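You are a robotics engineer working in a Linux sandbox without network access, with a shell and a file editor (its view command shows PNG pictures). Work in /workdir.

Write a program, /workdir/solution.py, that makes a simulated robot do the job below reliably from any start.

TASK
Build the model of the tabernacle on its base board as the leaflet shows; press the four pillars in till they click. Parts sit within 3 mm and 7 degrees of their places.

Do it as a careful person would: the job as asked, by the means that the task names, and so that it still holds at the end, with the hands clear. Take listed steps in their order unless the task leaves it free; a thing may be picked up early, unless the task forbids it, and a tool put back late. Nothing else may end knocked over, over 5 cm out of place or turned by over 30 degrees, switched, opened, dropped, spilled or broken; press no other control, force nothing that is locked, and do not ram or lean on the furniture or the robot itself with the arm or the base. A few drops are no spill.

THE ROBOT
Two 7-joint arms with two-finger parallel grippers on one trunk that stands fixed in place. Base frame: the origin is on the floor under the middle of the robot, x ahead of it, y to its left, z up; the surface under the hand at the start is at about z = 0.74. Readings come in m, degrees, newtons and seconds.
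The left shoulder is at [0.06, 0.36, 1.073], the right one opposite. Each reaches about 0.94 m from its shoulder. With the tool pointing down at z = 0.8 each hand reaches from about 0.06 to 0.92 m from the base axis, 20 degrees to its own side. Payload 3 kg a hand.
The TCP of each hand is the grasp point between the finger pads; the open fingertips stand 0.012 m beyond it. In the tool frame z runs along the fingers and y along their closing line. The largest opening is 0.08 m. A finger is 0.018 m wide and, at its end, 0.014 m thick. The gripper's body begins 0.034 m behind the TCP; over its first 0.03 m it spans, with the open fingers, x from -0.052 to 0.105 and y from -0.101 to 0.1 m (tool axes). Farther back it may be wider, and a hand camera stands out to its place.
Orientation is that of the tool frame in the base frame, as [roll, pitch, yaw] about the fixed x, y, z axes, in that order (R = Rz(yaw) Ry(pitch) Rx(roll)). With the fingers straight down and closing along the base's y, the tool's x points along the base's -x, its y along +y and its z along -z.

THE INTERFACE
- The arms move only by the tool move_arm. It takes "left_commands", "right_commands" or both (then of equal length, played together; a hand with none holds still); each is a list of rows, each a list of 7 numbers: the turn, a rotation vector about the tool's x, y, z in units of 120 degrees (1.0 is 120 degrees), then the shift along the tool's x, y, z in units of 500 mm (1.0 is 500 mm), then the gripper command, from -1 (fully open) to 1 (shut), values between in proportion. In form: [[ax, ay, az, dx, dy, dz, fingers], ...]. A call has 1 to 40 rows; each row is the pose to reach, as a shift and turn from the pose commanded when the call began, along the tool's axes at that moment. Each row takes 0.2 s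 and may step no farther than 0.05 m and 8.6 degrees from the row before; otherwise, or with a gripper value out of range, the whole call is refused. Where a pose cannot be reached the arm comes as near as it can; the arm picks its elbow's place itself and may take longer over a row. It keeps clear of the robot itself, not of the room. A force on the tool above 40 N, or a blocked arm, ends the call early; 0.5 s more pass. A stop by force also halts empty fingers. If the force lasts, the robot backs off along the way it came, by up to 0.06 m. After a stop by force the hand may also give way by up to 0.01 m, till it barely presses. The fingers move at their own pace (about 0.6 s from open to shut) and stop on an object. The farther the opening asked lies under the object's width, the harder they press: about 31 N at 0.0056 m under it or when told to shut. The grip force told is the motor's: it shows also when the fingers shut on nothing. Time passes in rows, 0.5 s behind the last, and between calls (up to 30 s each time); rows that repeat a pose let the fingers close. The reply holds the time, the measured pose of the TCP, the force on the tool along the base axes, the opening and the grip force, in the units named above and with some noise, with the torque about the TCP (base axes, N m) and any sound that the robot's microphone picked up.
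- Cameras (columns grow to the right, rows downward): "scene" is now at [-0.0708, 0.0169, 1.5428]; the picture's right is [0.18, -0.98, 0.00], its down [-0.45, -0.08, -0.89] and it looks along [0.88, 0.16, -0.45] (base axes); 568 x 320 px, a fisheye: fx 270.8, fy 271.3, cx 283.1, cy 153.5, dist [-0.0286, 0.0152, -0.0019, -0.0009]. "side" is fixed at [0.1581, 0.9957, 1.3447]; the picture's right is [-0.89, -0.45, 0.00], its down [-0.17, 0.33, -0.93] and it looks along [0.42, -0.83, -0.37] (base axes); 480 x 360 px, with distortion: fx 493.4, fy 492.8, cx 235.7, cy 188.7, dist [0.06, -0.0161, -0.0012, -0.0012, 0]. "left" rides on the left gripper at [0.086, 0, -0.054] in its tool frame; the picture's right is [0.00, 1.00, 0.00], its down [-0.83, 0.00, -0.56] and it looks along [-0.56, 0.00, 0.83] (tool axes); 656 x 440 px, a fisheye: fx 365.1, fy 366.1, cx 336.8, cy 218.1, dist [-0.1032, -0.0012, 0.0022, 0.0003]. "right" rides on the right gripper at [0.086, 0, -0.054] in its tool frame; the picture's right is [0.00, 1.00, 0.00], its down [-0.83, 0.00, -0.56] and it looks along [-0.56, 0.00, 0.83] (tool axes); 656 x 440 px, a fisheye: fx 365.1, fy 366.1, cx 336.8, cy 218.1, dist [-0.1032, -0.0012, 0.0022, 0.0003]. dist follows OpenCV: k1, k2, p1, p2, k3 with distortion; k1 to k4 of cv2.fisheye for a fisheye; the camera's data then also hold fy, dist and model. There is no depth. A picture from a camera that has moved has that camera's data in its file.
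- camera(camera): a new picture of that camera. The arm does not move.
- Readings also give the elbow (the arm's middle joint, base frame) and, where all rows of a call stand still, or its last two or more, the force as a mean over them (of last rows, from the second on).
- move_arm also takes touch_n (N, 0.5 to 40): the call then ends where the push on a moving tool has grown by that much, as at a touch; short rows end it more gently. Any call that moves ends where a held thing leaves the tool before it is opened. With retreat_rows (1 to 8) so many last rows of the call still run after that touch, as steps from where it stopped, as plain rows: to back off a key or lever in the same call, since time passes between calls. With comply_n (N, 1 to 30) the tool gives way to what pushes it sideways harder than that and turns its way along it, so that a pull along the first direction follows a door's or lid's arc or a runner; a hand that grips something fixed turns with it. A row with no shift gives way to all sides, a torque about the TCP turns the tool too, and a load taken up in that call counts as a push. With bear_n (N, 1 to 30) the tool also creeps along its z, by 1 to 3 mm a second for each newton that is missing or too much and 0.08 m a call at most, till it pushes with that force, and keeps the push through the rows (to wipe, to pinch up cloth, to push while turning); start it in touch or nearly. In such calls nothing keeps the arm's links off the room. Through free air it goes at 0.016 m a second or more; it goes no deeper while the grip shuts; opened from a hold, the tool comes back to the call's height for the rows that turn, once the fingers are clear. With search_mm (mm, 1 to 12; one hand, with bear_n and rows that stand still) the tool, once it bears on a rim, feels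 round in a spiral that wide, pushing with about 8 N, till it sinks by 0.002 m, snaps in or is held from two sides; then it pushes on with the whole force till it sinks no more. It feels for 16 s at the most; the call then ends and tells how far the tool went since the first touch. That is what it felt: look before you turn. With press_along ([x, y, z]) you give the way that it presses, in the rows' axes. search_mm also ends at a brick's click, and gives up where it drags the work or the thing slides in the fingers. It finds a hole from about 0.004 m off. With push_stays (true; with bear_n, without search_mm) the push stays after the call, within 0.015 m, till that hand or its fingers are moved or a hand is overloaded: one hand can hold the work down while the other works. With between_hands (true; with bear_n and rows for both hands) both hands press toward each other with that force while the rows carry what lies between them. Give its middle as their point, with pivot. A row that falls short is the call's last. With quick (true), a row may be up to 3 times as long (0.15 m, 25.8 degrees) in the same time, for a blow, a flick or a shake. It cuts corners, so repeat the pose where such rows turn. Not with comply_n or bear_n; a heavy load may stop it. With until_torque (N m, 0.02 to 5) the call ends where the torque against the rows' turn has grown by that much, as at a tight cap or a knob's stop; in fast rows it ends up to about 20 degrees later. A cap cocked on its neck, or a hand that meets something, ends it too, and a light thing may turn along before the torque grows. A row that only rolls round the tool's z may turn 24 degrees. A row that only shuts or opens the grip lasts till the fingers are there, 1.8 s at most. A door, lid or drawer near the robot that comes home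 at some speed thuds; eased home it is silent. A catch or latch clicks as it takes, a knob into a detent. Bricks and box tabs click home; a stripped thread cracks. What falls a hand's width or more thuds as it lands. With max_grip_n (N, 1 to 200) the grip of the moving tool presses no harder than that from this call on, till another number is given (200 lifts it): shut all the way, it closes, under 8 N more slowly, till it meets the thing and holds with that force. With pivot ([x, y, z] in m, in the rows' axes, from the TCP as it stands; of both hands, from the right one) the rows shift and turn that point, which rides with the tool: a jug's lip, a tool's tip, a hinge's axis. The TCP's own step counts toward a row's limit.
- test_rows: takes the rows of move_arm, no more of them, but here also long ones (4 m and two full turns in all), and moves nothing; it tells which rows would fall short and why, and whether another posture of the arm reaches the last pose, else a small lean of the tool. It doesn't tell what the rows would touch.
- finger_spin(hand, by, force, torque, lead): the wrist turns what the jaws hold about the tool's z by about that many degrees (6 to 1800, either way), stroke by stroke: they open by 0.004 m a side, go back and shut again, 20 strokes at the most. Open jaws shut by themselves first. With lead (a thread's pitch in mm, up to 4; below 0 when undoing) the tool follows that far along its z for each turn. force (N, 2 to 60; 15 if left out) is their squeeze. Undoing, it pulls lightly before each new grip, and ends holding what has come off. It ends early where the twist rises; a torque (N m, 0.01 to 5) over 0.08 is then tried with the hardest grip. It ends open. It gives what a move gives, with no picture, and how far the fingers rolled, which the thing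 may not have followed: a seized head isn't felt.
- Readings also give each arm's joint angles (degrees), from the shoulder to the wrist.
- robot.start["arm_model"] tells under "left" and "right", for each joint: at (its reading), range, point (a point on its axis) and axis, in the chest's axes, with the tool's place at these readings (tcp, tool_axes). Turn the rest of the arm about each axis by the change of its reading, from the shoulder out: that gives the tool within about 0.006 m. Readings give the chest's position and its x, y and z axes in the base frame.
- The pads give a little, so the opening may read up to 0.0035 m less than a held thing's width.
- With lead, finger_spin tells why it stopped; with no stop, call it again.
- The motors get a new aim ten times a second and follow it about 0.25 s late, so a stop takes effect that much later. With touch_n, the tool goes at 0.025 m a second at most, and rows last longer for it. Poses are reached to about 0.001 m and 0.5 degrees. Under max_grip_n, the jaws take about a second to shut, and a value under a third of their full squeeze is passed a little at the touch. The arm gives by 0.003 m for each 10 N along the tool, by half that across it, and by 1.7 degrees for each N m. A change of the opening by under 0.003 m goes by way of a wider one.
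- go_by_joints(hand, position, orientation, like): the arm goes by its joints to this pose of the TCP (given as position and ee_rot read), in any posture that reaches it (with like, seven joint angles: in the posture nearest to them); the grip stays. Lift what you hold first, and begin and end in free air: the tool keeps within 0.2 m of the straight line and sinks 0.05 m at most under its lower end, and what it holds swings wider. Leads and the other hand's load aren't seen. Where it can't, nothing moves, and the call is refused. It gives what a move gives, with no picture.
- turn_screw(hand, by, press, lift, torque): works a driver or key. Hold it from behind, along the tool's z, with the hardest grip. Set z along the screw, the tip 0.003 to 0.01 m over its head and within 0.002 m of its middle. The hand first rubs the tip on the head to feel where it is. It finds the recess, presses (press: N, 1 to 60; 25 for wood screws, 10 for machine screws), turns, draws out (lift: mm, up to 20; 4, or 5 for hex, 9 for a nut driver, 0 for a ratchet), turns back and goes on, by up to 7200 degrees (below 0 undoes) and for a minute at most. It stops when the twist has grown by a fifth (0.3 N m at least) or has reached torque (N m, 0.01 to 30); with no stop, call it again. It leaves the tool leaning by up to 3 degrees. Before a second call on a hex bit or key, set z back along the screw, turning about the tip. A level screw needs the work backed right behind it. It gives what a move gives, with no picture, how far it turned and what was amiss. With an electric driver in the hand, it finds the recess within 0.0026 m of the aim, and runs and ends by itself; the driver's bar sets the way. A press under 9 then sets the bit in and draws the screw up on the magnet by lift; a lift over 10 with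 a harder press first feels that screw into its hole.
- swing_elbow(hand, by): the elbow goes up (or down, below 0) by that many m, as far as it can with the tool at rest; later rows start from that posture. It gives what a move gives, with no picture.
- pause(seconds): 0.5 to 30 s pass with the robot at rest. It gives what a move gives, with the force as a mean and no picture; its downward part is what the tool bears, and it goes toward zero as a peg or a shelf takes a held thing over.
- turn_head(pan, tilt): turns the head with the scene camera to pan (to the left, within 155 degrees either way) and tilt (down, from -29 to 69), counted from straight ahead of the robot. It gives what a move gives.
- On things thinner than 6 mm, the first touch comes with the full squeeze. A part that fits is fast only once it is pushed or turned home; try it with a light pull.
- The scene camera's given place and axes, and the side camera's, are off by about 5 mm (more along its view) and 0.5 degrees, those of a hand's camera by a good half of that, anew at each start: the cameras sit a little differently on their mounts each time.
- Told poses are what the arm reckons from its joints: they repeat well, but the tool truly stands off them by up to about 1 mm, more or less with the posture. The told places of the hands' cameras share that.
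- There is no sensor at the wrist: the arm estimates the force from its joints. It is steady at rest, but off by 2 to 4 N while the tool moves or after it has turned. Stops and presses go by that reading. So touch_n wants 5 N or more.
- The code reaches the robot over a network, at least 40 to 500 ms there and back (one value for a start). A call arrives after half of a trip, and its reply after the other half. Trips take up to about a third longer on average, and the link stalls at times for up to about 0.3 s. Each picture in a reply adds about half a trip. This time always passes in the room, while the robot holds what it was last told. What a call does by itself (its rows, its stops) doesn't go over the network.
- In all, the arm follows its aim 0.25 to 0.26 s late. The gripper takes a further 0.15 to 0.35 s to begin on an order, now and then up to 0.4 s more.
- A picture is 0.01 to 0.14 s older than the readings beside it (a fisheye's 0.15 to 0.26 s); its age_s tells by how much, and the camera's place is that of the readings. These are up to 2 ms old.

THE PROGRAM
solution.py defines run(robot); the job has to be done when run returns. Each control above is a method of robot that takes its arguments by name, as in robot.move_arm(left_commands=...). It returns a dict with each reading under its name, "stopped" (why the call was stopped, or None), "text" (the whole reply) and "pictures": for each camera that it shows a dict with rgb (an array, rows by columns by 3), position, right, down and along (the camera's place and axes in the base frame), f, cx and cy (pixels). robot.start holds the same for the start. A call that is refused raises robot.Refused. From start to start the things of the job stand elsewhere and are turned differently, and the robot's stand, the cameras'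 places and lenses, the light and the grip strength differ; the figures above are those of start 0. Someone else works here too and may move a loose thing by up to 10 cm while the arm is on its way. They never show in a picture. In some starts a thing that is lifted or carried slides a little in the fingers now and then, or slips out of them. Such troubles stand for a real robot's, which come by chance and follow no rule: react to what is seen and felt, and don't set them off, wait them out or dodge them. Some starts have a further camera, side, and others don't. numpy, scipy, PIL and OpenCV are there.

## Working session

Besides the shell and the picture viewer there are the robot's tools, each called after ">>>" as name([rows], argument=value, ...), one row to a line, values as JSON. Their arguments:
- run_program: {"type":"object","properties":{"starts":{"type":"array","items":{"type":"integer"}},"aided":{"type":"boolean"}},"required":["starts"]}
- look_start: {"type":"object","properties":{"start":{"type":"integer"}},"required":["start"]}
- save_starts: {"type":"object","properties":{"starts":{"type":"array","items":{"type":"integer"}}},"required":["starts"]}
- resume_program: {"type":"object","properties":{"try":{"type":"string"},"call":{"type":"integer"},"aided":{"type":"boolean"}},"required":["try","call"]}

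Start 0 reads:
t: 0.0
left_position: [0.6426, 0.1935, 1.0131]
left_ee_rot: [-180.0, 0.1, -180.0]
left_ft_force: [0.0, 0.0, 0.0]
left_moment: [0.0, 0.0, 0.0]
left_finger_gap: 0.0801
left_gripper_force: 0.1
left_joint angles: [10.4, 13.0, 5.9, 110.4, -1.6, 56.5, 17.1]
left_elbow: [0.2069, 0.3241, 1.362]
right_position: [0.5406, -0.3132, 1.0514]
right_ee_rot: [-180.0, 0.0, -180.0]
right_ft_force: [0.0, 0.0, 0.0]
right_moment: [0.0, 0.0, 0.0]
right_finger_gap: 0.0801
right_gripper_force: 0.0
right_joint angles: [1.3, -9.7, 4.2, 132.7, 0.8, 57.1, 4.9]
right_elbow: [0.0878, -0.353, 1.398]
chest position: [-0.0001, 0.0001, 1.073]
chest axes: [[1.0, 0.0, 0.0], [0.0, 1.0, 0.0], [0.0, 0.0, 1.0]]
head pan, tilt: [10.3, 27.0]
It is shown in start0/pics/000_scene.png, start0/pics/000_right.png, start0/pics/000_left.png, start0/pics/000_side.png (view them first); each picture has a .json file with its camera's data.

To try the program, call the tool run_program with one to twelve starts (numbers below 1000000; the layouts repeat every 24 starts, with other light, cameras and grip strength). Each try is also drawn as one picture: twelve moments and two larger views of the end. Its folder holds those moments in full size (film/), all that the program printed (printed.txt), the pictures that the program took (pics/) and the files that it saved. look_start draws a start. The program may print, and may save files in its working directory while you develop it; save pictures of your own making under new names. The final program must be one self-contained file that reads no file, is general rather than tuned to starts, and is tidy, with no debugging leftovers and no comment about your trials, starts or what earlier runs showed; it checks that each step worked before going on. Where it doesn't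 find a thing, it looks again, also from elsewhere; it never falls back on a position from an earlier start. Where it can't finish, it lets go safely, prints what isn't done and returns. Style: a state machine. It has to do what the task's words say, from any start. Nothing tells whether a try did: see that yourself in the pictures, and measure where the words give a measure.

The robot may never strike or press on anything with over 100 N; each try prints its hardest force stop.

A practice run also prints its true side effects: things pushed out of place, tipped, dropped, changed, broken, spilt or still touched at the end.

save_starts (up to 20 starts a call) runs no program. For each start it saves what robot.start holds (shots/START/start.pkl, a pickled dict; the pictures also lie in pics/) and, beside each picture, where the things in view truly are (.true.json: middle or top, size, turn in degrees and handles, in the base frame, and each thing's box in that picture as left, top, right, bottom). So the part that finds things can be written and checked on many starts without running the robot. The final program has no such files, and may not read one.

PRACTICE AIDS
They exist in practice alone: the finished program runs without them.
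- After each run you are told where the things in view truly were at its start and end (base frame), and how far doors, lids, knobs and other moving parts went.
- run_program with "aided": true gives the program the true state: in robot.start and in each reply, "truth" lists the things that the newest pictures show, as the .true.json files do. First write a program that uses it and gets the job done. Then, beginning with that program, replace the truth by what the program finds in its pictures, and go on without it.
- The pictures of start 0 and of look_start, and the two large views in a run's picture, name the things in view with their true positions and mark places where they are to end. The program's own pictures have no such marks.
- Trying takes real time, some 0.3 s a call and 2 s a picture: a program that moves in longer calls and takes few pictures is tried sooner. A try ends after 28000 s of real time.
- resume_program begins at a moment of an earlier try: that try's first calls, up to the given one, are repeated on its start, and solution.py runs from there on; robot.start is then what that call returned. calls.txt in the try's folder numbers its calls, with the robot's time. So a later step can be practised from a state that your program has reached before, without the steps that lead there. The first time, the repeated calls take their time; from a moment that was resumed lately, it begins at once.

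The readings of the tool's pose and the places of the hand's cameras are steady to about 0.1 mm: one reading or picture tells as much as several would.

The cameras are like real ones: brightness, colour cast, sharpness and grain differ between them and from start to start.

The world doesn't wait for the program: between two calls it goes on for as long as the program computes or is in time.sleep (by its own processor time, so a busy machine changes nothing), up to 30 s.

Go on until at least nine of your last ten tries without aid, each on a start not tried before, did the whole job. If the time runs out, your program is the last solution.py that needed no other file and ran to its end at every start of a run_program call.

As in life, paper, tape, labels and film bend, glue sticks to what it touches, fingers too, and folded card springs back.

```bash
cd /workdir; ls -laR . | head -50; cat start0/pics/*.json; nproc; free -g; python3 -c "import cv2, scipy, numpy; print(cv2.__version__, scipy.__version__, numpy.__version__)"; python3 --version; pip list 2>/dev/null
```

```text
.:
total 16
drwxr-xr-x  4 agent agent 4096 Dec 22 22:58 .
drwxr-xr-x 22 root  root  4096 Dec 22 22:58 ..
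drwxr-xr-x  2 agent agent 4096 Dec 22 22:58 pics
drwxr-xr-x  3 agent agent 4096 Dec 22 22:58 start0

./pics:
total 8
drwxr-xr-x 2 agent agent 4096 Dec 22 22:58 .
drwxr-xr-x 4 agent agent 4096 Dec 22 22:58 ..

./start0:
total 12
drwxr-xr-x 3 agent agent 4096 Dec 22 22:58 .
drwxr-xr-x 4 agent agent 4096 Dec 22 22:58 ..
drwxr-xr-x 2 agent agent 4096 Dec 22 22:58 pics

./start0/pics:
total 1416
drwxr-xr-x 2 agent agent   4096 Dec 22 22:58 .
drwxr-xr-x 3 agent agent   4096 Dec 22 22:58 ..
-rw-r--r-- 1 agent agent    271 Jan  1  1970 000_left.json
-rw-r--r-- 1 agent agent 411948 Jan  1  1970 000_left.png
-rw-r--r-- 1 agent agent    271 Jan  1  1970 000_right.json
-rw-r--r-- 1 agent agent 452657 Jan  1  1970 000_right.png
-rw-r--r-- 1 agent agent    276 Jan  1  1970 000_scene.json
-rw-r--r-- 1 agent agent 259276 Jan  1  1970 000_scene.png
-rw-r--r-- 1 agent agent    274 Jan  1  1970 000_side.json
-rw-r--r-- 1 agent agent 291846 Jan  1  1970 000_side.png
{"position": [0.5578, 0.1931, 1.0675], "right": [-0.0011, 1.0, 0.0004], "down": [0.8265, 0.0007, 0.5629], "along": [0.5629, 0.001, -0.8265], "f": 365.1, "cx": 336.8, "cy": 218.1, "fy": 366.1, "dist": [-0.1032, -0.0012, 0.0022, 0.0003], "model": "fisheye", "age_s": 0.212}{"position": [0.454, -0.3136, 1.1061], "right": [-0.0009, 1.0, 0.0005], "down": [0.8278, 0.0004, 0.5611], "along": [0.5611, 0.0009, -0.8278], "f": 365.1, "cx": 336.8, "cy": 218.1, "fy": 366.1, "dist": [-0.1032, -0.0012, 0.0022, 0.0003], "model": "fisheye", "age_s": 0.16}{"position": [-0.0708, 0.0169, 1.5428], "right": [0.1789, -0.9839, 0.0], "down": [-0.4467, -0.0812, -0.891], "along": [0.8766, 0.1594, -0.4541], "f": 270.8, "cx": 283.1, "cy": 153.5, "fy": 271.3, "dist": [-0.0286, 0.0152, -0.0019, -0.0009], "model": "fisheye", "age_s": 0.253}{"position": [0.1581,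 0.9957, 1.3447], "right": [-0.8912, -0.4536, 0.0], "down": [-0.168, 0.33, -0.9289], "along": [0.4214, -0.8279, -0.3703], "f": 493.4, "cx": 235.7, "cy": 188.7, "fy": 492.8, "dist": [0.06, -0.0161, -0.0012, -0.0012, 0], "model": "radial", "age_s": 0.034}2
               total        used        free      shared  buff/cache   available
Mem:               3           0           3           0           0           3
Swap:              0           0           0
4.12.0 1.16.1 2.3.5
Python 3.13.15
```

View /workdir/start0/pics/000_scene.png

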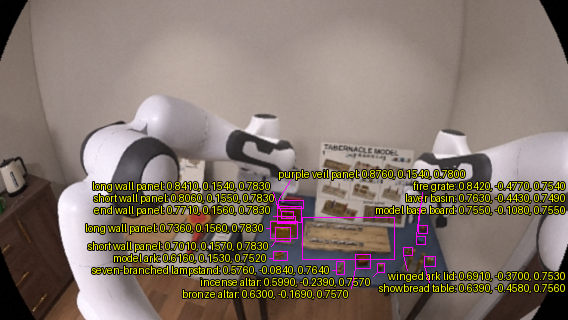

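View /workdir/start0/pics/000_right.png

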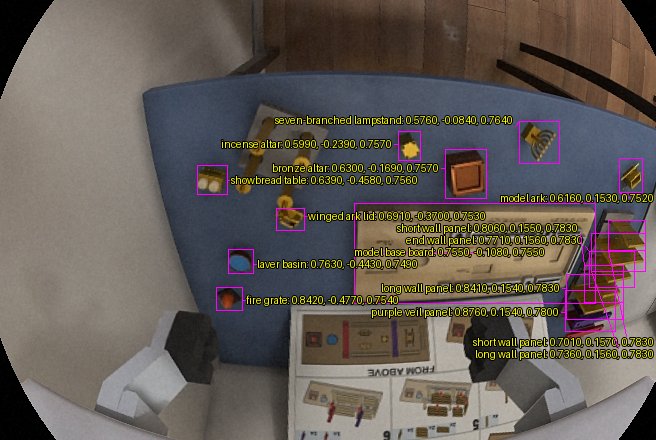

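View /workdir/start0/pics/000_left.png

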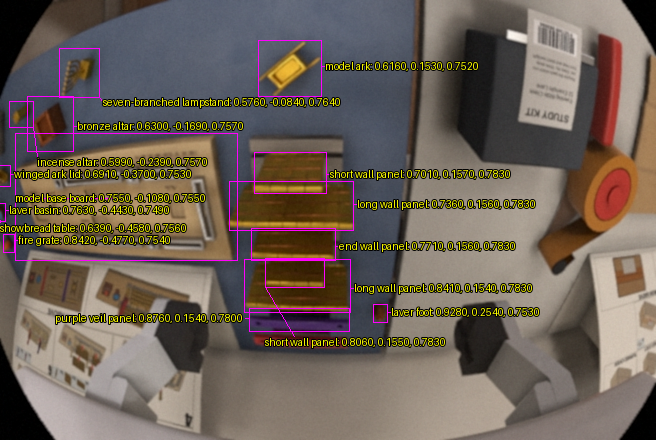

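View /workdir/start0/pics/000_side.png

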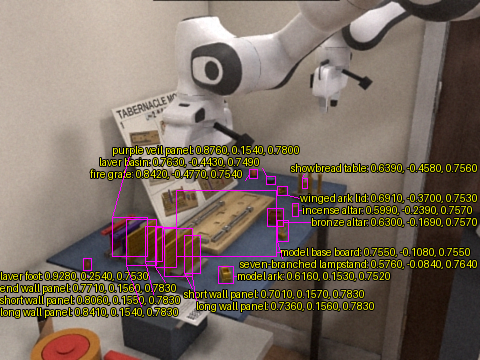

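>>> save_starts(starts=[0,1,2,3,4,5,6,7,8,9,10,11])

```text
shots/0: start.pkl, pics/000_scene.true.json, pics/000_right.true.json, pics/000_left.true.json, pics/000_side.true.json
shots/1: start.pkl, pics/000_scene.true.json, pics/000_right.true.json, pics/000_left.true.json, pics/000_side.true.json
shots/2: start.pkl, pics/000_scene.true.json, pics/000_right.true.json, pics/000_left.true.json, pics/000_side.true.json
shots/3: start.pkl, pics/000_scene.true.json, pics/000_right.true.json, pics/000_left.true.json, pics/000_side.true.json
shots/4: start.pkl, pics/000_scene.true.json, pics/000_right.true.json, pics/000_left.true.json, pics/000_side.true.json
shots/5: start.pkl, pics/000_scene.true.json, pics/000_right.true.json, pics/000_left.true.json, pics/000_side.true.json
shots/6: start.pkl, pics/000_scene.true.json, pics/000_right.true.json, pics/000_left.true.json, pics/000_side.true.json
shots/7: start.pkl, pics/000_scene.true.json, pics/000_right.true.json, pics/000_left.true.json, pics/000_side.true.json
shots/8: start.pkl, pics/000_scene.true.json, pics/000_right.true.json, pics/000_left.true.json, pics/000_side.true.json
shots/9: start.pkl, pics/000_scene.true.json, pics/000_right.true.json, pics/000_left.true.json, pics/000_side.true.json
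shots/10: start.pkl, pics/000_scene.true.json, pics/000_right.true.json, pics/000_left.true.json, pics/000_side.true.json
shots/11: start.pkl, pics/000_scene.true.json, pics/000_right.true.json, pics/000_left.true.json, pics/000_side.true.json
```

>>> look_start(start=1)

```text
t: 0.0
left_position: [0.4295, 0.5595, 1.0642]
left_ee_rot: [180.0, 0.0, -180.0]
left_ft_force: [0.0, 0.0, 0.0]
left_moment: [0.0, 0.0, 0.0]
left_finger_gap: 0.08
left_gripper_force: 0.1
left_joint angles: [-28.6, -21.7, 0.2, 142.5, 0.1, 59.2, -28.4]
left_elbow: [0.0249, 0.341, 1.397]
right_position: [0.559, -0.4117, 1.0005]
right_ee_rot: [180.0, 0.0, 180.0]
right_ft_force: [0.0, 0.0, 0.0]
right_moment: [0.0, 0.0, 0.0]
right_finger_gap: 0.08
right_gripper_force: 0.0
right_joint angles: [-6.9, -2.8, 1.0, 133.0, 0.1, 49.8, -5.9]
right_elbow: [0.127, -0.3672, 1.3931]
chest position: [0.0001, 0.0001, 1.0729]
chest axes: [[1.0, 0.0, 0.0], [0.0, 1.0, 0.0], [0.0, 0.0, 1.0]]
head pan, tilt: [7.8, 46.9]
pictures: runs/002_start1/pics/000_scene.png, runs/002_start1/pics/000_right.png, runs/002_start1/pics/000_left.png, runs/002_start1/pics/000_side.png
```

```bash
cd /workdir; ls shots/0 shots/0/pics; cat shots/0/pics/000_right.true.json; echo; cat shots/0/pics/000_left.true.json; echo; python3 -c "
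import pickle
d=pickle.load(open('shots/0/start.pkl','rb'))
for k,v in d.items():
    if k=='pictures':
        for c,p in v.items(): print(c,{a:(b.shape if a=='rgb' else b) for a,b in p.items()})
    else: print(k,repr(v))
"
```

```text
shots/0:
pics
start.pkl

shots/0/pics:
000_left.json
000_left.png
000_left.true.json
000_right.json
000_right.png
000_right.true.json
000_scene.json
000_scene.png
000_scene.true.json
000_side.json
000_side.png
000_side.true.json
{"time_s": 0.0, "things": [{"name": "model base board", "centre": [0.755, -0.108, 0.755], "size": [0.364, 0.15, 0.03], "yaw": -90.0, "tilt": 0, "foot_top_z": [0.74, 0.77], "box": [354, 203, 595, 303]}, {"name": "model ark", "centre": [0.616, 0.153, 0.752], "size": [0.024, 0.054, 0.025], "yaw": 39.0, "tilt": 0, "foot_top_z": [0.74, 0.765], "box": [619, 158, 642, 192]}, {"name": "winged ark lid", "centre": [0.691, -0.37, 0.753], "size": [0.018, 0.03, 0.026], "yaw": 150.0, "tilt": 0, "foot_top_z": [0.74, 0.766], "box": [276, 208, 304, 230]}, {"name": "incense altar", "centre": [0.599, -0.239, 0.757], "size": [0.016, 0.016, 0.035], "yaw": 27.0, "tilt": 0, "foot_top_z": [0.74, 0.775], "box": [398, 131, 420, 160]}, {"name": "showbread table", "centre": [0.639, -0.458, 0.756], "size": [0.03, 0.018, 0.031], "yaw": 73.0, "tilt": 0, "foot_top_z": [0.74, 0.771], "box": [197, 165, 227, 194]}, {"name": "seven-branched lampstand", "centre": [0.576, -0.084, 0.764], "size": [0.039, 0.014, 0.049], "yaw": -27.0, "tilt": 0, "foot_top_z": [0.74, 0.789], "box": [519, 121, 559, 163]}, {"name": "laver foot", "centre": [0.928, 0.254, 0.753], "size": [0.018, 0.018, 0.026], "yaw": 10.0, "tilt": 0, "foot_top_z": [0.74, 0.766]}, {"name": "laver basin", "centre": [0.763, -0.443, 0.749], "size": [0.032, 0.032, 0.018], "yaw": -139.0, "tilt":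 0, "foot_top_z": [0.74, 0.757], "box": [228, 249, 253, 273]}, {"name": "bronze altar", "centre": [0.63, -0.169, 0.757], "size": [0.04, 0.04, 0.034], "yaw": -167.0, "tilt": 0, "foot_top_z": [0.74, 0.774], "box": [445, 149, 486, 198]}, {"name": "fire grate", "centre": [0.842, -0.477, 0.754], "size": [0.028, 0.028, 0.028], "yaw": 120.0, "tilt": 0, "foot_top_z": [0.74, 0.768], "box": [216, 287, 242, 310]}, {"name": "end wall panel", "centre": [0.771, 0.156, 0.783], "size": [0.076, 0.005, 0.076], "yaw": -91.0, "tilt": 0, "foot_top_z": [0.745, 0.82], "box": [589, 251, 634, 287]}, {"name": "short wall panel", "centre": [0.701, 0.157, 0.783], "size": [0.056, 0.005, 0.076], "yaw": -91.0, "tilt": 0, "foot_top_z": [0.745, 0.82], "box": [608, 220, 645, 250]}, {"name": "short wall panel", "centre": [0.806, 0.155, 0.783], "size": [0.056, 0.005, 0.076], "yaw": -91.0, "tilt": 0, "foot_top_z": [0.745, 0.82], "box": [584, 265, 623, 302]}, {"name": "long wall panel", "centre": [0.736, 0.156, 0.783], "size": [0.108, 0.005, 0.076], "yaw": -91.0, "tilt": 0, "foot_top_z": [0.745, 0.82], "box": [591, 233, 645, 271]}, {"name": "long wall panel", "centre": [0.841, 0.154, 0.783], "size": [0.108, 0.005, 0.076], "yaw": -91.0, "tilt": 0, "foot_top_z": [0.745, 0.82], "box": [566, 274, 623, 319]}, {"name": "purple veil panel", "centre": [0.876, 0.154, 0.78], "size": [0.112, 0.014, 0.071], "yaw": -91.0, "tilt": 0, "foot_top_z": [0.745, 0.816], "box": [565, 290, 615, 331]}]}
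{"time_s": 0.0, "things": [{"name": "model base board", "centre": [0.755, -0.108, 0.755], "size": [0.364, 0.15, 0.03], "yaw": -90.0, "tilt": 0, "foot_top_z": [0.74, 0.77], "box": [15, 133, 237, 260]}, {"name": "model ark", "centre": [0.616, 0.153, 0.752], "size": [0.024, 0.054, 0.025], "yaw": 39.0, "tilt": 0, "foot_top_z": [0.74, 0.765], "box": [258, 40, 321, 96]}, {"name": "winged ark lid", "centre": [0.691, -0.37, 0.753], "size": [0.018, 0.03, 0.026], "yaw": 150.0, "tilt": 0, "foot_top_z": [0.74, 0.766], "box": [-4, 165, 10, 186]}, {"name": "incense altar", "centre": [0.599, -0.239, 0.757], "size": [0.016, 0.016, 0.035], "yaw": 27.0, "tilt": 0, "foot_top_z": [0.74, 0.775], "box": [9, 101, 33, 127]}, {"name": "showbread table", "centre": [0.639, -0.458, 0.756], "size": [0.03, 0.018, 0.031], "yaw": 73.0, "tilt": 0, "foot_top_z": [0.74, 0.771], "box": [-21, 146, -11, 166]}, {"name": "seven-branched lampstand", "centre": [0.576, -0.084, 0.764], "size": [0.039, 0.014, 0.049], "yaw": -27.0, "tilt": 0, "foot_top_z": [0.74, 0.789], "box": [59, 48, 99, 97]}, {"name": "laver foot", "centre": [0.928, 0.254, 0.753], "size": [0.018, 0.018, 0.026], "yaw": 10.0, "tilt": 0, "foot_top_z": [0.74, 0.766], "box": [373, 304, 387, 322]}, {"name": "laver basin", "centre": [0.763, -0.443, 0.749], "size": [0.032, 0.032, 0.018], "yaw": -139.0, "tilt": 0, "foot_top_z": [0.74, 0.757], "box": [-5, 203, 5, 221]}, {"name": "bronze altar", "centre": [0.63, -0.169, 0.757], "size": [0.04, 0.04, 0.034], "yaw": -167.0, "tilt": 0, "foot_top_z": [0.74, 0.774], "box": [27, 96, 73, 151]}, {"name": "fire grate", "centre": [0.842, -0.477, 0.754], "size": [0.028, 0.028, 0.028], "yaw": 120.0, "tilt": 0, "foot_top_z": [0.74, 0.768], "box": [3, 234, 14, 252]}, {"name": "end wall panel", "centre": [0.771, 0.156, 0.783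], "size": [0.076, 0.005, 0.076], "yaw": -91.0, "tilt": 0, "foot_top_z": [0.745, 0.82], "box": [251, 228, 335, 260]}, {"name": "short wall panel", "centre": [0.701, 0.157, 0.783], "size": [0.056, 0.005, 0.076], "yaw": -91.0, "tilt": 0, "foot_top_z": [0.745, 0.82], "box": [254, 152, 326, 193]}, {"name": "short wall panel", "centre": [0.806, 0.155, 0.783], "size": [0.056, 0.005, 0.076], "yaw": -91.0, "tilt": 0, "foot_top_z": [0.745, 0.82], "box": [265, 258, 324, 287]}, {"name": "long wall panel", "centre": [0.736, 0.156, 0.783], "size": [0.108, 0.005, 0.076], "yaw": -91.0, "tilt": 0, "foot_top_z": [0.745, 0.82], "box": [229, 181, 353, 230]}, {"name": "long wall panel", "centre": [0.841, 0.154, 0.783], "size": [0.108, 0.005, 0.076], "yaw": -91.0, "tilt": 0, "foot_top_z": [0.745, 0.82], "box": [244, 259, 350, 312]}, {"name": "purple veil panel", "centre": [0.876, 0.154, 0.78], "size": [0.112, 0.014, 0.071], "yaw": -91.0, "tilt": 0, "foot_top_z": [0.745, 0.816], "box": [249, 308, 349, 331]}]}
stopped None
text 't: 0.0\nleft_position: [0.6426, 0.1935, 1.0131]\nleft_ee_rot: [-180.0, 0.1, -180.0]\nleft_ft_force: [0.0, 0.0, 0.0]\nleft_moment: [0.0, 0.0, 0.0]\nleft_finger_gap: 0.0801\nleft_gripper_force: 0.1\nleft_joint angles: [10.4, 13.0, 5.9, 110.4, -1.6, 56.5, 17.1]\nleft_elbow: [0.2069, 0.3241, 1.362]\nright_position: [0.5406, -0.3132, 1.0514]\nright_ee_rot: [-180.0, 0.0, -180.0]\nright_ft_force: [0.0, 0.0, 0.0]\nright_moment: [0.0, 0.0, 0.0]\nright_finger_gap: 0.0801\nright_gripper_force: 0.0\nright_joint angles: [1.3, -9.7, 4.2, 132.7, 0.8, 57.1, 4.9]\nright_elbow: [0.0878, -0.353, 1.398]\nchest position: [-0.0001, 0.0001, 1.073]\nchest axes: [[1.0, 0.0, 0.0], [0.0, 1.0, 0.0], [0.0, 0.0, 1.0]]\nhead pan, tilt: [10.3, 27.0]'
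t 0.0
left_position [0.6426, 0.1935, 1.0131]
left_ee_rot [-180.0, 0.1, -180.0]
left_ft_force [0.0, 0.0, 0.0]
left_moment [0.0, 0.0, 0.0]
left_finger_gap 0.0801
left_gripper_force 0.1
left_joint angles [10.4, 13.0, 5.9, 110.4, -1.6, 56.5, 17.1]
left_elbow [0.2069, 0.3241, 1.362]
right_position [0.5406, -0.3132, 1.0514]
right_ee_rot [-180.0, 0.0, -180.0]
right_ft_force [0.0, 0.0, 0.0]
right_moment [0.0, 0.0, 0.0]
right_finger_gap 0.0801
right_gripper_force 0.0
right_joint angles [1.3, -9.7, 4.2, 132.7, 0.8, 57.1, 4.9]
right_elbow [0.0878, -0.353, 1.398]
chest position [-0.0001, 0.0001, 1.073]
chest axes [[1.0, 0.0, 0.0], [0.0, 1.0, 0.0], [0.0, 0.0, 1.0]]
head pan, tilt [10.3, 27.0]
scene {'position': array([-0.0708,  0.0169,  1.5428]), 'right': array([ 0.1789, -0.9839,  0.    ]), 'down': array([-0.4467, -0.0812, -0.891 ]), 'along': array([ 0.8766,  0.1594, -0.4541]), 'f': 270.8, 'cx': 283.1, 'cy': 153.5, 'fy': 271.3, 'dist': array([-0.0286,  0.0152, -0.0019, -0.0009]), 'model': 'fisheye', 'age_s': 0.253, 'rgb': (320, 568, 3)}
right {'position': array([ 0.454 , -0.3136,  1.1061]), 'right': array([-9.e-04,  1.e+00,  5.e-04]), 'down': array([8.278e-01, 4.000e-04, 5.611e-01]), 'along': array([ 0.5611,  0.0009, -0.8278]), 'f': 365.1, 'cx': 336.8, 'cy': 218.1, 'fy': 366.1, 'dist': array([-0.1032, -0.0012,  0.0022,  0.0003]), 'model': 'fisheye', 'age_s': 0.16, 'rgb': (440, 656, 3)}
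left {'position': array([0.5578, 0.1931, 1.0675]), 'right': array([-1.1e-03,  1.0e+00,  4.0e-04]), 'down': array([8.265e-01, 7.000e-04, 5.629e-01]), 'along': array([ 0.5629,  0.001 , -0.8265]), 'f': 365.1, 'cx': 336.8, 'cy': 218.1, 'fy': 366.1, 'dist': array([-0.1032, -0.0012,  0.0022,  0.0003]), 'model': 'fisheye', 'age_s': 0.212, 'rgb': (440, 656, 3)}
side {'position': array([0.1581, 0.9957, 1.3447]), 'right': array([-0.8912, -0.4536,  0.    ]), 'down': array([-0.168 ,  0.33  , -0.9289]), 'along': array([ 0.4214, -0.8279, -0.3703]), 'f': 493.4, 'cx': 235.7, 'cy': 188.7, 'fy': 492.8, 'dist': array([ 0.06  , -0.0161, -0.0012, -0.0012,  0.    ]), 'model': 'radial', 'age_s': 0.034, 'rgb': (360, 480, 3)}
arm_model {'left': {'at': [10.4, 13.04, 5.9, 110.4, -1.61, 56.54, 17.07], 'range': [[-164.0, 164.0], [-99.0, 99.0], [-164.0, 164.0], [6.0, 174.0], [-164.0, 164.0], [-33.0, 179.0], [-209.0, 119.0]], 'point': [[0.06, 0.36, 0.0], [0.06, 0.36, 0.0], [0.1301, 0.3471, 0.3079], [0.2072, 0.3244, 0.2893], [0.5579, 0.2194, 0.147], [0.5579, 0.2194, 0.147], [0.6422, 0.1936, 0.0401]], 'axis': [[0.0, 0.0, -1.0], [0.1806, 0.9836, 0.0], [-0.2219, 0.0407, -0.9742], [0.2781, 0.9603, -0.0232], [-0.7986, 0.2445, 0.55], [0.293, 0.9561, 0.0003], [-0.0016, 0.0002, 1.0]], 'slides': [False, False, False, False, False, False, False], 'tcp': [0.6424, 0.1935, -0.0599], 'tool_axes': [[-1.0, -0.0006, -0.0016], [-0.0006, 1.0, -0.0002], [0.0016, -0.0002, -1.0]]}, 'right': {'at': [1.26, -9.73, 4.17, 132.67, 0.83, 57.05, 4.9], 'range': [[-164.0, 164.0], [-99.0, 99.0], [-164.0, 164.0], [6.0, 174.0], [-164.0, 164.0], [-33.0, 179.0], [-209.0, 119.0]], 'point': [[0.06, -0.36, 0.0], [0.06, -0.36, 0.0], [0.0066, -0.3612, 0.3115], [0.0876, -0.3534, 0.3254], [0.4532, -0.3207, 0.1856], [0.4532, -0.3207, 0.1856], [0.5408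, -0.3132, 0.0786]], 'axis': [[0.0, 0.0, 1.0], [-0.0221, 0.9998, 0.0], [-0.1689, -0.0037, 0.9856], [-0.0937, 0.9955, -0.0123], [0.8359, 0.0719, -0.5441], [-0.0858, 0.9963, -0.0001], [-0.0003, -0.0001, -1.0]], 'slides': [False, False, False, False, False, False, False], 'tcp': [0.5408, -0.3132, -0.0214], 'tool_axes': [[-1.0, -0.0003, 0.0003], [-0.0003, 1.0, -0.0001], [-0.0003, -0.0001, -1.0]]}}
```

View /workdir/runs/002_start1/pics/000_scene.png

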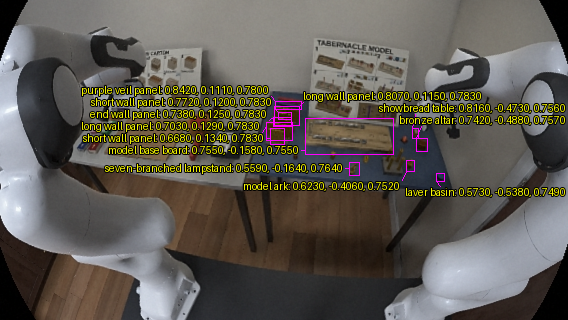

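View /workdir/runs/002_start1/pics/000_right.png

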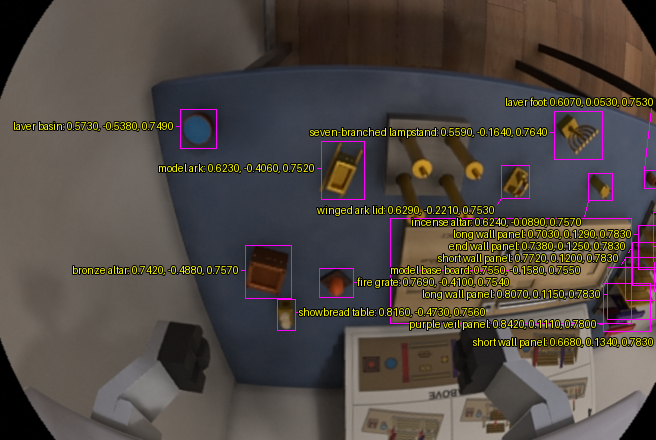

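>>> save_starts(starts=[12,13,14,15,16,17,18,19,20,21,22,23])

```text
shots/12: start.pkl, pics/000_scene.true.json, pics/000_right.true.json, pics/000_left.true.json, pics/000_side.true.json
shots/13: start.pkl, pics/000_scene.true.json, pics/000_right.true.json, pics/000_left.true.json, pics/000_side.true.json
shots/14: start.pkl, pics/000_scene.true.json, pics/000_right.true.json, pics/000_left.true.json, pics/000_side.true.json
shots/15: start.pkl, pics/000_scene.true.json, pics/000_right.true.json, pics/000_left.true.json, pics/000_side.true.json
shots/16: start.pkl, pics/000_scene.true.json, pics/000_right.true.json, pics/000_left.true.json, pics/000_side.true.json
shots/17: start.pkl, pics/000_scene.true.json, pics/000_right.true.json, pics/000_left.true.json, pics/000_side.true.json
shots/18: start.pkl, pics/000_scene.true.json, pics/000_right.true.json, pics/000_left.true.json, pics/000_side.true.json
shots/19: start.pkl, pics/000_scene.true.json, pics/000_right.true.json, pics/000_left.true.json, pics/000_side.true.json
shots/20: start.pkl, pics/000_scene.true.json, pics/000_right.true.json, pics/000_left.true.json, pics/000_side.true.json
shots/21: start.pkl, pics/000_scene.true.json, pics/000_right.true.json, pics/000_left.true.json, pics/000_side.true.json
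shots/22: start.pkl, pics/000_scene.true.json, pics/000_right.true.json, pics/000_left.true.json, pics/000_side.true.json
shots/23: start.pkl, pics/000_scene.true.json, pics/000_right.true.json, pics/000_left.true.json, pics/000_side.true.json
```

```bash
cd /workdir; cat > tab.py <<'E'
import json,glob,pickle,sys
for s in range(24):
    th={}
    for f in sorted(glob.glob(f'shots/{s}/pics/*.true.json')):
        d=json.load(open(f))
        for t in d['things']:
            th[(t['name'],tuple(t['centre']) if 'centre' in t else str(t))]=t
    d=pickle.load(open(f'shots/{s}/start.pkl','rb'))
    print('---',s,list(d['pictures']),d['left_position'],d['right_position'],d['head pan, tilt'])
    print('; '.join(f"{k[0]} {t.get('centre')} y{t.get('yaw')}" for k,t in sorted(th.items())))
E
python3 tab.py | cut -c1-1200 | head -30
```

```text
--- 0 ['scene', 'right', 'left', 'side'] [0.6426, 0.1935, 1.0131] [0.5406, -0.3132, 1.0514] [10.3, 27.0]
bronze altar [0.63, -0.169, 0.757] y-167.0; end wall panel [0.771, 0.156, 0.783] y-91.0; fire grate [0.842, -0.477, 0.754] y120.0; incense altar [0.599, -0.239, 0.757] y27.0; laver basin [0.763, -0.443, 0.749] y-139.0; laver foot [0.928, 0.254, 0.753] y10.0; long wall panel [0.736, 0.156, 0.783] y-91.0; long wall panel [0.841, 0.154, 0.783] y-91.0; model ark [0.616, 0.153, 0.752] y39.0; model base board [0.755, -0.108, 0.755] y-90.0; purple veil panel [0.876, 0.154, 0.78] y-91.0; seven-branched lampstand [0.576, -0.084, 0.764] y-27.0; short wall panel [0.701, 0.157, 0.783] y-91.0; short wall panel [0.806, 0.155, 0.783] y-91.0; showbread table [0.639, -0.458, 0.756] y73.0; winged ark lid [0.691, -0.37, 0.753] y150.0
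--- 1 ['scene', 'right', 'left', 'side'] [0.4295, 0.5595, 1.0642] [0.559, -0.4117, 1.0005] [7.8, 46.9]
bronze altar [0.742, -0.488, 0.757] y162.0; end wall panel [0.738, 0.125, 0.783] y-98.0; fire grate [0.769, -0.41, 0.754] y-142.0; incense altar [0.624, -0.089, 0.757] y-25.0; laver basin [0.573, -0.538, 0.749] y21.0; laver foot [0.607, 0.053, 0.753] y-48.0; long wall panel [0.703, 0.129, 0.783] y-98.0; long wall panel [0.807, 0.115, 0.783] y-98.0; model ark [0.623, -0.406, 0.752] y69.0; model base board [0.755, -0.158, 0.755] y-90.0; purple veil panel [0.842, 0.111, 0.78] y-98.0; seven-branched lampstand [0.559, -0.164, 0.764] y136.0; short wall panel [0.668, 0.134, 0.783] y-98.0; short wall panel [0.772, 0.12, 0.783] y-98.0; showbread table [0.816, -0.473, 0.756] y0.0; winged ark lid [0.629, -0.221, 0.753] y68.0
--- 2 ['scene', 'right', 'left', 'side'] [0.5542, 0.0375, 1.0026] [0.5536, -0.3603, 1.0496] [11.0, 53.5]
bronze altar [0.796, -0.472, 0.757] y134.0; end wall panel [0.731, 0.081, 0.783] y-83.0; fire grate [0.676, -0.532, 0.754] y-80.0; incense altar [0.669, -0.306, 0.757] y-87.0; laver basin [0.805, -0.58, 0.749] y-13.0; laver foot [0.625, -0.012, 0.753] y116.0; long wall panel [0.697, 0.077, 0.783] y-83.0; long wall panel [0.801, 0.089, 0.783] y-83.0; model ark [0.621, -0.156, 0.752] y151.0; model base board [0.798, -0.198, 0.755] y-89.0; purple veil panel [0.836, 0.093, 0.78] y-83.0; seven-branched lampstand [0.682, -0.037, 0.764] y55.0; short wall panel [0.662, 0.073, 0.783] y-83.0; short wall panel [0.766, 0.085, 0.783] y-83.0; showbread table [0.627, -0.258, 0.756] y-177.0; winged ark lid [0.657, -0.102, 0.753] y94.0
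--- 3 ['scene', 'right', 'left', 'side'] [0.5824, 0.1524, 0.9931] [0.6174, -0.2925, 1.0209] [-21.5, 39.7]
bronze altar [0.785, -0.36, 0.757] y-65.0; end wall panel [0.749, 0.193, 0.783] y-90.0; fire grate [0.743, -0.436, 0.754] y-19.0; incense altar [0.664, 0.026, 0.757] y160.0; laver basin [0.679, -0.484, 0.749] y-1.0; laver foot [0.664, -0.114, 0.753] y-74.0; long wall panel [0.714, 0.193, 0.783] y-90.0; long wall panel [0.819, 0.194, 0.783] y-90.0; model ark [0.62, 0.137, 0.752] y15.0; model base board [0.796, -0.106, 0.755] y-92.0; purple veil panel [0.854, 0.194, 0.78] y-90.0; seven-branched lampstand [0.639, -0.189, 0.764] y26.0; short wall panel [0.679, 0.193, 0.783] y-90.0; short wall panel [0.784, 0.193, 0.783] y-90.0; showbread table [0.647, -0.06, 0.756] y-85.0; winged ark lid [0.837, -0.418, 0.753] y-101.0
--- 4 ['scene', 'right', 'left', 'side'] [0.6589, 0.1036, 1.0572] [0.5271, -0.3728, 1.0653] [-14.2, 31.1]
bronze altar [0.804, -0.385, 0.757] y-13.0; end wall panel [0.677, 0.138, 0.783] y-93.0; fire grate [0.79, -0.523, 0.754] y-98.0; incense altar [0.611, -0.163, 0.757] y75.0; laver basin [0.842, -0.535, 0.749] y-110.0; laver foot [0.545, 0.126, 0.753] y84.0; long wall panel [0.642, 0.14, 0.783] y-93.0; long wall panel [0.747, 0.134, 0.783] y-93.0; model ark [0.623, -0.259, 0.752] y168.0; model base board [0.756, -0.157, 0.755] y-87.0; purple veil panel [0.782, 0.132, 0.78] y-93.0; seven-branched lampstand [0.705, -0.427, 0.764] y-96.0; short wall panel [0.607, 0.142, 0.783] y-93.0; short wall panel [0.712, 0.136, 0.783] y-93.0; showbread table [0.628, -0.008, 0.756] y56.0; winged ark lid [0.603, -0.118, 0.753] y15.0
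--- 5 ['scene', 'right', 'left', 'side'] [0.4804, 0.0696, 1.0264] [0.5169, -0.419, 1.0178] [-12.9, 50.0]
bronze altar [0.777, -0.459, 0.757] y78.0; end wall panel [0.638, 0.069, 0.783] y-93.0; fire grate [0.583, -0.603, 0.754] y-104.0; incense altar [0.625, -0.296, 0.757] y81.0; laver basin [0.842, -0.564, 0.749] y161.0; laver foot [0.668, 0.147, 0.753] y-50.0; long wall panel [0.603, 0.071, 0.783] y-93.0; long wall panel [0.708, 0.065, 0.783] y-93.0; model ark [0.603, -0.189, 0.752] y-154.0; model base board [0.755, -0.211, 0.755] y-93.0; purple veil panel [0.743, 0.063, 0.78] y-93.0; seven-branched lampstand [0.627, -0.372, 0.764] y-156.0; short wall panel [0.568, 0.073, 0.783] y-93.0; short wall panel [0.673, 0.067, 0.783] y-93.0; showbread table [0.631, -0.119, 0.756] y-108.0; winged ark lid [0.74, -0.521, 0.753] y118.0
--- 6 ['scene', 'right', 'left', 'side'] [0.5682, 0.1605, 1.0511] [0.4924, -0.3138, 0.9966] [-20.7, 57.8]
bronze altar [0.711, -0.351, 0.757] y82.0; end wall panel [0.716, 0.161, 0.783] y-83.0; fire grate [0.562, -0.198, 0.754] y-165.0; incense altar [0.644, -0.245, 0.757] y-139.0; laver basin [0.93, -0.441, 0.749] y121.0; laver foot [0.578, -0.032, 0.753] y-114.0; long wall panel [0.681, 0.157, 0.783] y-83.0; long wall panel [0.785, 0.17, 0.783] y-83.0; model ark [0.573, 0.118, 0.752] y168.0; model base board [0.751, -0.101, 0.755] y-89.0; purple veil panel [0.82, 0.174, 0.78] y-83.0; seven-branched lampstand [0.805, -0.372, 0.764] y52.0; short wall panel [0.647, 0.153, 0.783] y-83.0; short wall panel [0.751, 0.165, 0.783] y-83.0; showbread table [0.631, -0.097, 0.756] y54.0; winged ark lid [0.629, -0.492, 0.753] y132.0
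--- 7 ['scene', 'right', 'left', 'side'] [0.4409, 0.5372, 1.0576] [0.5453, -0.4343, 1.0726] [-5.8, 47.6]
bronze altar [0.793, -0.568, 0.757] y81.0; end wall panel [0.708, 0.081, 0.783] y-84.0; fire grate [0.607, -0.483, 0.754] y-94.0; incense altar [0.612, -0.426, 0.757] y-148.0; laver basin [0.704, -0.587, 0.749] y-4.0; laver foot [0.703, -0.003, 0.753] y87.0; long wall panel [0.673, 0.077, 0.783] y-84.0; long wall panel [0.778, 0.088, 0.783] y-84.0; model ark [0.616, -0.199, 0.752] y67.0; model base board [0.755, -0.208, 0.755] y-90.0; purple veil panel [0.812, 0.092, 0.78] y-84.0; seven-branched lampstand [0.588, -0.029, 0.764] y44.0; short wall panel [0.638, 0.073, 0.783] y-84.0; short wall panel [0.743, 0.084, 0.783] y-84.0; showbread table [0.59, -0.347, 0.756] y127.0; winged ark lid [0.785, -0.426, 0.753] y18.0
--- 8 ['scene', 'right', 'left', 'side'] [0.4828, 0.0451, 1.0303] [0.4717, -0.38, 1.0494] [-16.4, 53.4]
bronze altar [0.665, -0.515, 0.757] y31.0; end wall panel [0.661, 0.108, 0.783] y-94.0; fire grate [0.779, -0.475, 0.754] y116.0; incense altar [0.625, -0.093, 0.757] y14.0; laver basin [0.771, -0.398, 0.749] y54.0; laver foot [0.645, -0.137, 0.753] y84.0; long wall panel [0.626, 0.11, 0.783] y-94.0; long wall panel [0.73, 0.103, 0.783] y-94.0; model ark [0.618, -0.196, 0.752] y2.0; model base board [0.755, -0.158, 0.755] y-90.0; purple veil panel [0.765, 0.101, 0.78] y-94.0; seven-branched lampstand [0.568, -0.406, 0.764] y-84.0; short wall panel [0.591, 0.113, 0.783] y-94.0; short wall panel [0.696, 0.106, 0.783] y-94.0; showbread table [0.833, -0.457, 0.756] y-179.0; winged ark lid [0.89, -0.457, 0.753] y-1.0
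--- 9 ['scene', 'right', 'left', 'side'] [0.4191, 0.5775, 1.0749] [0.4866, -0.379, 1.0717] [-7.1, 42.2]
bronze altar [0.668, -0.528, 0.757] y-75.0; end wall panel [0.765, 0.113, 0.783] y-90.0; fire grate [0.849, -0.526, 0.754] y15.0; incense altar [0.621, -0.153, 0.757] y145.0; laver basin [0.743, -0.519, 0.749] y-151.0; laver foot [0.57, 0.102, 0.753] y154.0; long wall panel [0.73, 0.113, 0.783] y-90.0; long wall panel [0.835, 0.114, 0.783] y-90.0; model ark [0.607, -0.094, 0.752] y133.0; model base board [0.755, -0.158, 0.755] y-90.0; purple veil panel [0.87, 0.114, 0.78] y-90.0; seven-branched lampstand [0.714, -0.443, 0.764] y-43.0; short wall panel [0.695, 0.112, 0.783] y-90.0; short wall panel [0.8, 0.113, 0.783] y-90.0; showbread table [0.604, -0.027, 0.756] y52.0; winged ark lid [0.766, -0.406, 0.753] y40.0
--- 10 ['scene', 'right', 'left', 'side'] [0.4322, 0.5542, 1.0126] [0.4695, -0.3905, 1.0215] [-10.2, 43.4]
bronze altar [0.817, -0.478, 0.757] y92.0; end wall panel [0.74, 0.117, 0.783] y-99.0; fire grate [0.726, -0.529, 0.754] y-160.0; incense altar [0.593, 0.143, 0.757] y122.0; laver basin [0.836, -0.55, 0.749] y-78.0; laver foot [0.568, -0.172, 0.753] y-56.0; long wall panel [0.706, 0.122, 0.783] y-99.0; long wall panel [0.809, 0.105, 0.783] y-99.0; model ark [0.582, -0.102, 0.752] y170.0; model base board [0.732, -0.178, 0.755] y-91.0; purple veil panel [0.844, 0.099, 0.78] y-99.0; seven-branched lampstand [0.576, -0.247, 0.764] y-159.0; short wall panel [0.671, 0.128, 0.783] y-99.0; short wall panel [0.775, 0.111, 0.783] y-99.0; showbread table [0.773, -0.421, 0.756] y47.0; winged ark lid [0.592, -0.299, 0.753] y-156.0
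--- 11 ['scene', 'right', 'left', 'side'] [0.5339, 0.0882, 0.9845] [0.507, -0.3192, 1.0788] [-24.7, 45.1]
bronze altar [0.801, -0.454, 0.757] y-65.0; end wall panel [0.699, 0.186, 0.783] y-90.0; fire grate [0.595, -0.161, 0.754] y50.0; incense altar [0.597, -0.263, 0.757] y143.0; laver basin [0.878, -0.461, 0.749] y-15.0; laver foot [0.563, 0.207, 0.753] y-90.0; long wall panel [0.664, 0.186, 0.783] y-90.0; long wall panel [0.769, 0.186, 0.783] y-90.0; model ark [0.597, 0.063, 0.752] y-138.0; model base board [0.734, -0.116, 0.755] y-92.0; purple veil panel [0.804, 0.186, 0.78] y-90.0; seven-branched lampstand [0.58, -0.072, 0.764] y157.0; short wall panel [0.629, 0.185, 0.783] y-90.0; short wall panel [0.734, 0.186, 0.783] y-90.0; showbread table [0.753, -0.371, 0.756] y61.0; winged ark lid [0.702, -0.462, 0.753] y64.0
--- 12 ['scene', 'right', 'left', 'side'] [0.6498, 0.2065, 1.0131] [0.4629, -0.25, 1.0405] [-14.4, 40.9]
bronze altar [0.587, -0.203, 0.757] y141.0; end wall panel [0.719, 0.142, 0.783] y-84.0; fire grate [0.619, -0.401, 0.754] y71.0; incense altar [0.559, -0.097, 0.757] y55.0; laver basin [0.815, -0.473, 0.749] y166.0; laver foot [0.584, 0.222, 0.753] y20.0; long wall panel [0.684, 0.139, 0.783] y-84.0; long wall panel [0.789, 0.15, 0.783] y-84.0; model ark [0.568, 0.087, 0.752] y-70.0; model base board [0.744, -0.128, 0.755] y-85.0; purple veil panel [0.823, 0.153, 0.78] y-84.0; seven-branched lampstand [0.835, -0.405, 0.764] y169.0; short wall panel [0.649, 0.135, 0.783] y-84.0; short wall panel [0.754, 0.146, 0.783] y-84.0; showbread table [0.545, -0.029, 0.756] y8.0; winged ark lid [0.766, -0.421, 0.753] y134.0
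--- 13 ['scene', 'right', 'left', 'side'] [0.4283, 0.5612, 1.0272] [0.4824, -0.4101, 1.0199] [-12.5, 30.9]
bronze altar [0.567, -0.262, 0.757] y132.0; end wall panel [0.715, 0.129, 0.783] y-81.0; fire grate [0.884, -0.45, 0.754] y-90.0; incense altar [0.618, -0.094, 0.757] y118.0; laver basin [0.785, -0.409, 0.749] y147.0; laver foot [0.585, -0.055, 0.753] y47.0; long wall panel [0.68, 0.123, 0.783] y-81.0; long wall panel [0.784, 0.14, 0.783] y-81.0; model ark [0.622, -0.179, 0.752] y9.0; model base board [0.753, -0.152, 0.755] y-93.0; purple veil panel [0.818, 0.146, 0.78] y-81.0; seven-branched lampstand [0.691, -0.37, 0.764] y-178.0; short wall panel [0.646, 0.117, 0.783] y-81.0; short wall panel [0.749, 0.134, 0.783] y-81.0; showbread table [0.671, -0.54, 0.756] y165.0; winged ark lid [0.574, -0.173, 0.753] y37.0
--- 14 ['scene', 'right', 'left', 'side'] [0.4272, 0.5637, 1.0672] [0.4449, -0.2966, 1.0783] [6.2, 50.0]
bronze altar [0.877, -0.499, 0.757] y-77.0; end wall panel [0.757, 0.139, 0.783] y-94.0; fire grate [0.568, -0.343, 0.754] y-80.0; incense altar [0.615, -0.276, 0.757] y-86.0; laver basin [0.567, -0.464, 0.749] y-109.0; laver foot [0.645, -0.086, 0.753] y47.0; long wall panel [0.723, 0.142, 0.783] y-94.0; long wall panel [0.827, 0.134, 0.783] y-94.0; model ark [0.596, 0.055, 0.752] y78.0; model base board [0.756, -0.161, 0.755] y-90.0; purple veil panel [0.862, 0.131, 0.78] y-94.0; seven-branched lampstand [0.747, -0.391, 0.764] y-42.0; short wall panel [0.688, 0.144, 0.783] y-94.0; short wall panel [0.792, 0.137, 0.783] y-94.0; showbread table [0.549, -0.28, 0.756] y139.0; winged ark lid [0.689, -0.389, 0.753] y162.0
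```

```bash
cd /workdir; cat > mont.py <<'E'
import sys,cv2,numpy as np
out=sys.argv[1]; cols=int(sys.argv[2]); sc=float(sys.argv[3])
ims=[cv2.imread(f) for f in sys.argv[4:]]
ims=[cv2.resize(i,None,fx=sc,fy=sc,interpolation=cv2.INTER_CUBIC if sc>1 else cv2.INTER_AREA) for i in ims]
h=max(i.shape[0] for i in ims); w=max(i.shape[1] for i in ims)
rows=(len(ims)+cols-1)//cols
M=np.zeros((rows*h,cols*w,3),np.uint8)
for k,i in enumerate(ims):
    M[(k//cols)*h:(k//cols)*h+i.shape[0],(k%cols)*w:(k%cols)*w+i.shape[1]]=i
cv2.imwrite(out,M)
E
mkdir -p v; python3 mont.py v/a.png 3 1 shots/{0,1,2,3,4,5,6,7,8,9,10,11}/pics/000_scene.png
```

```text
(no output)
```

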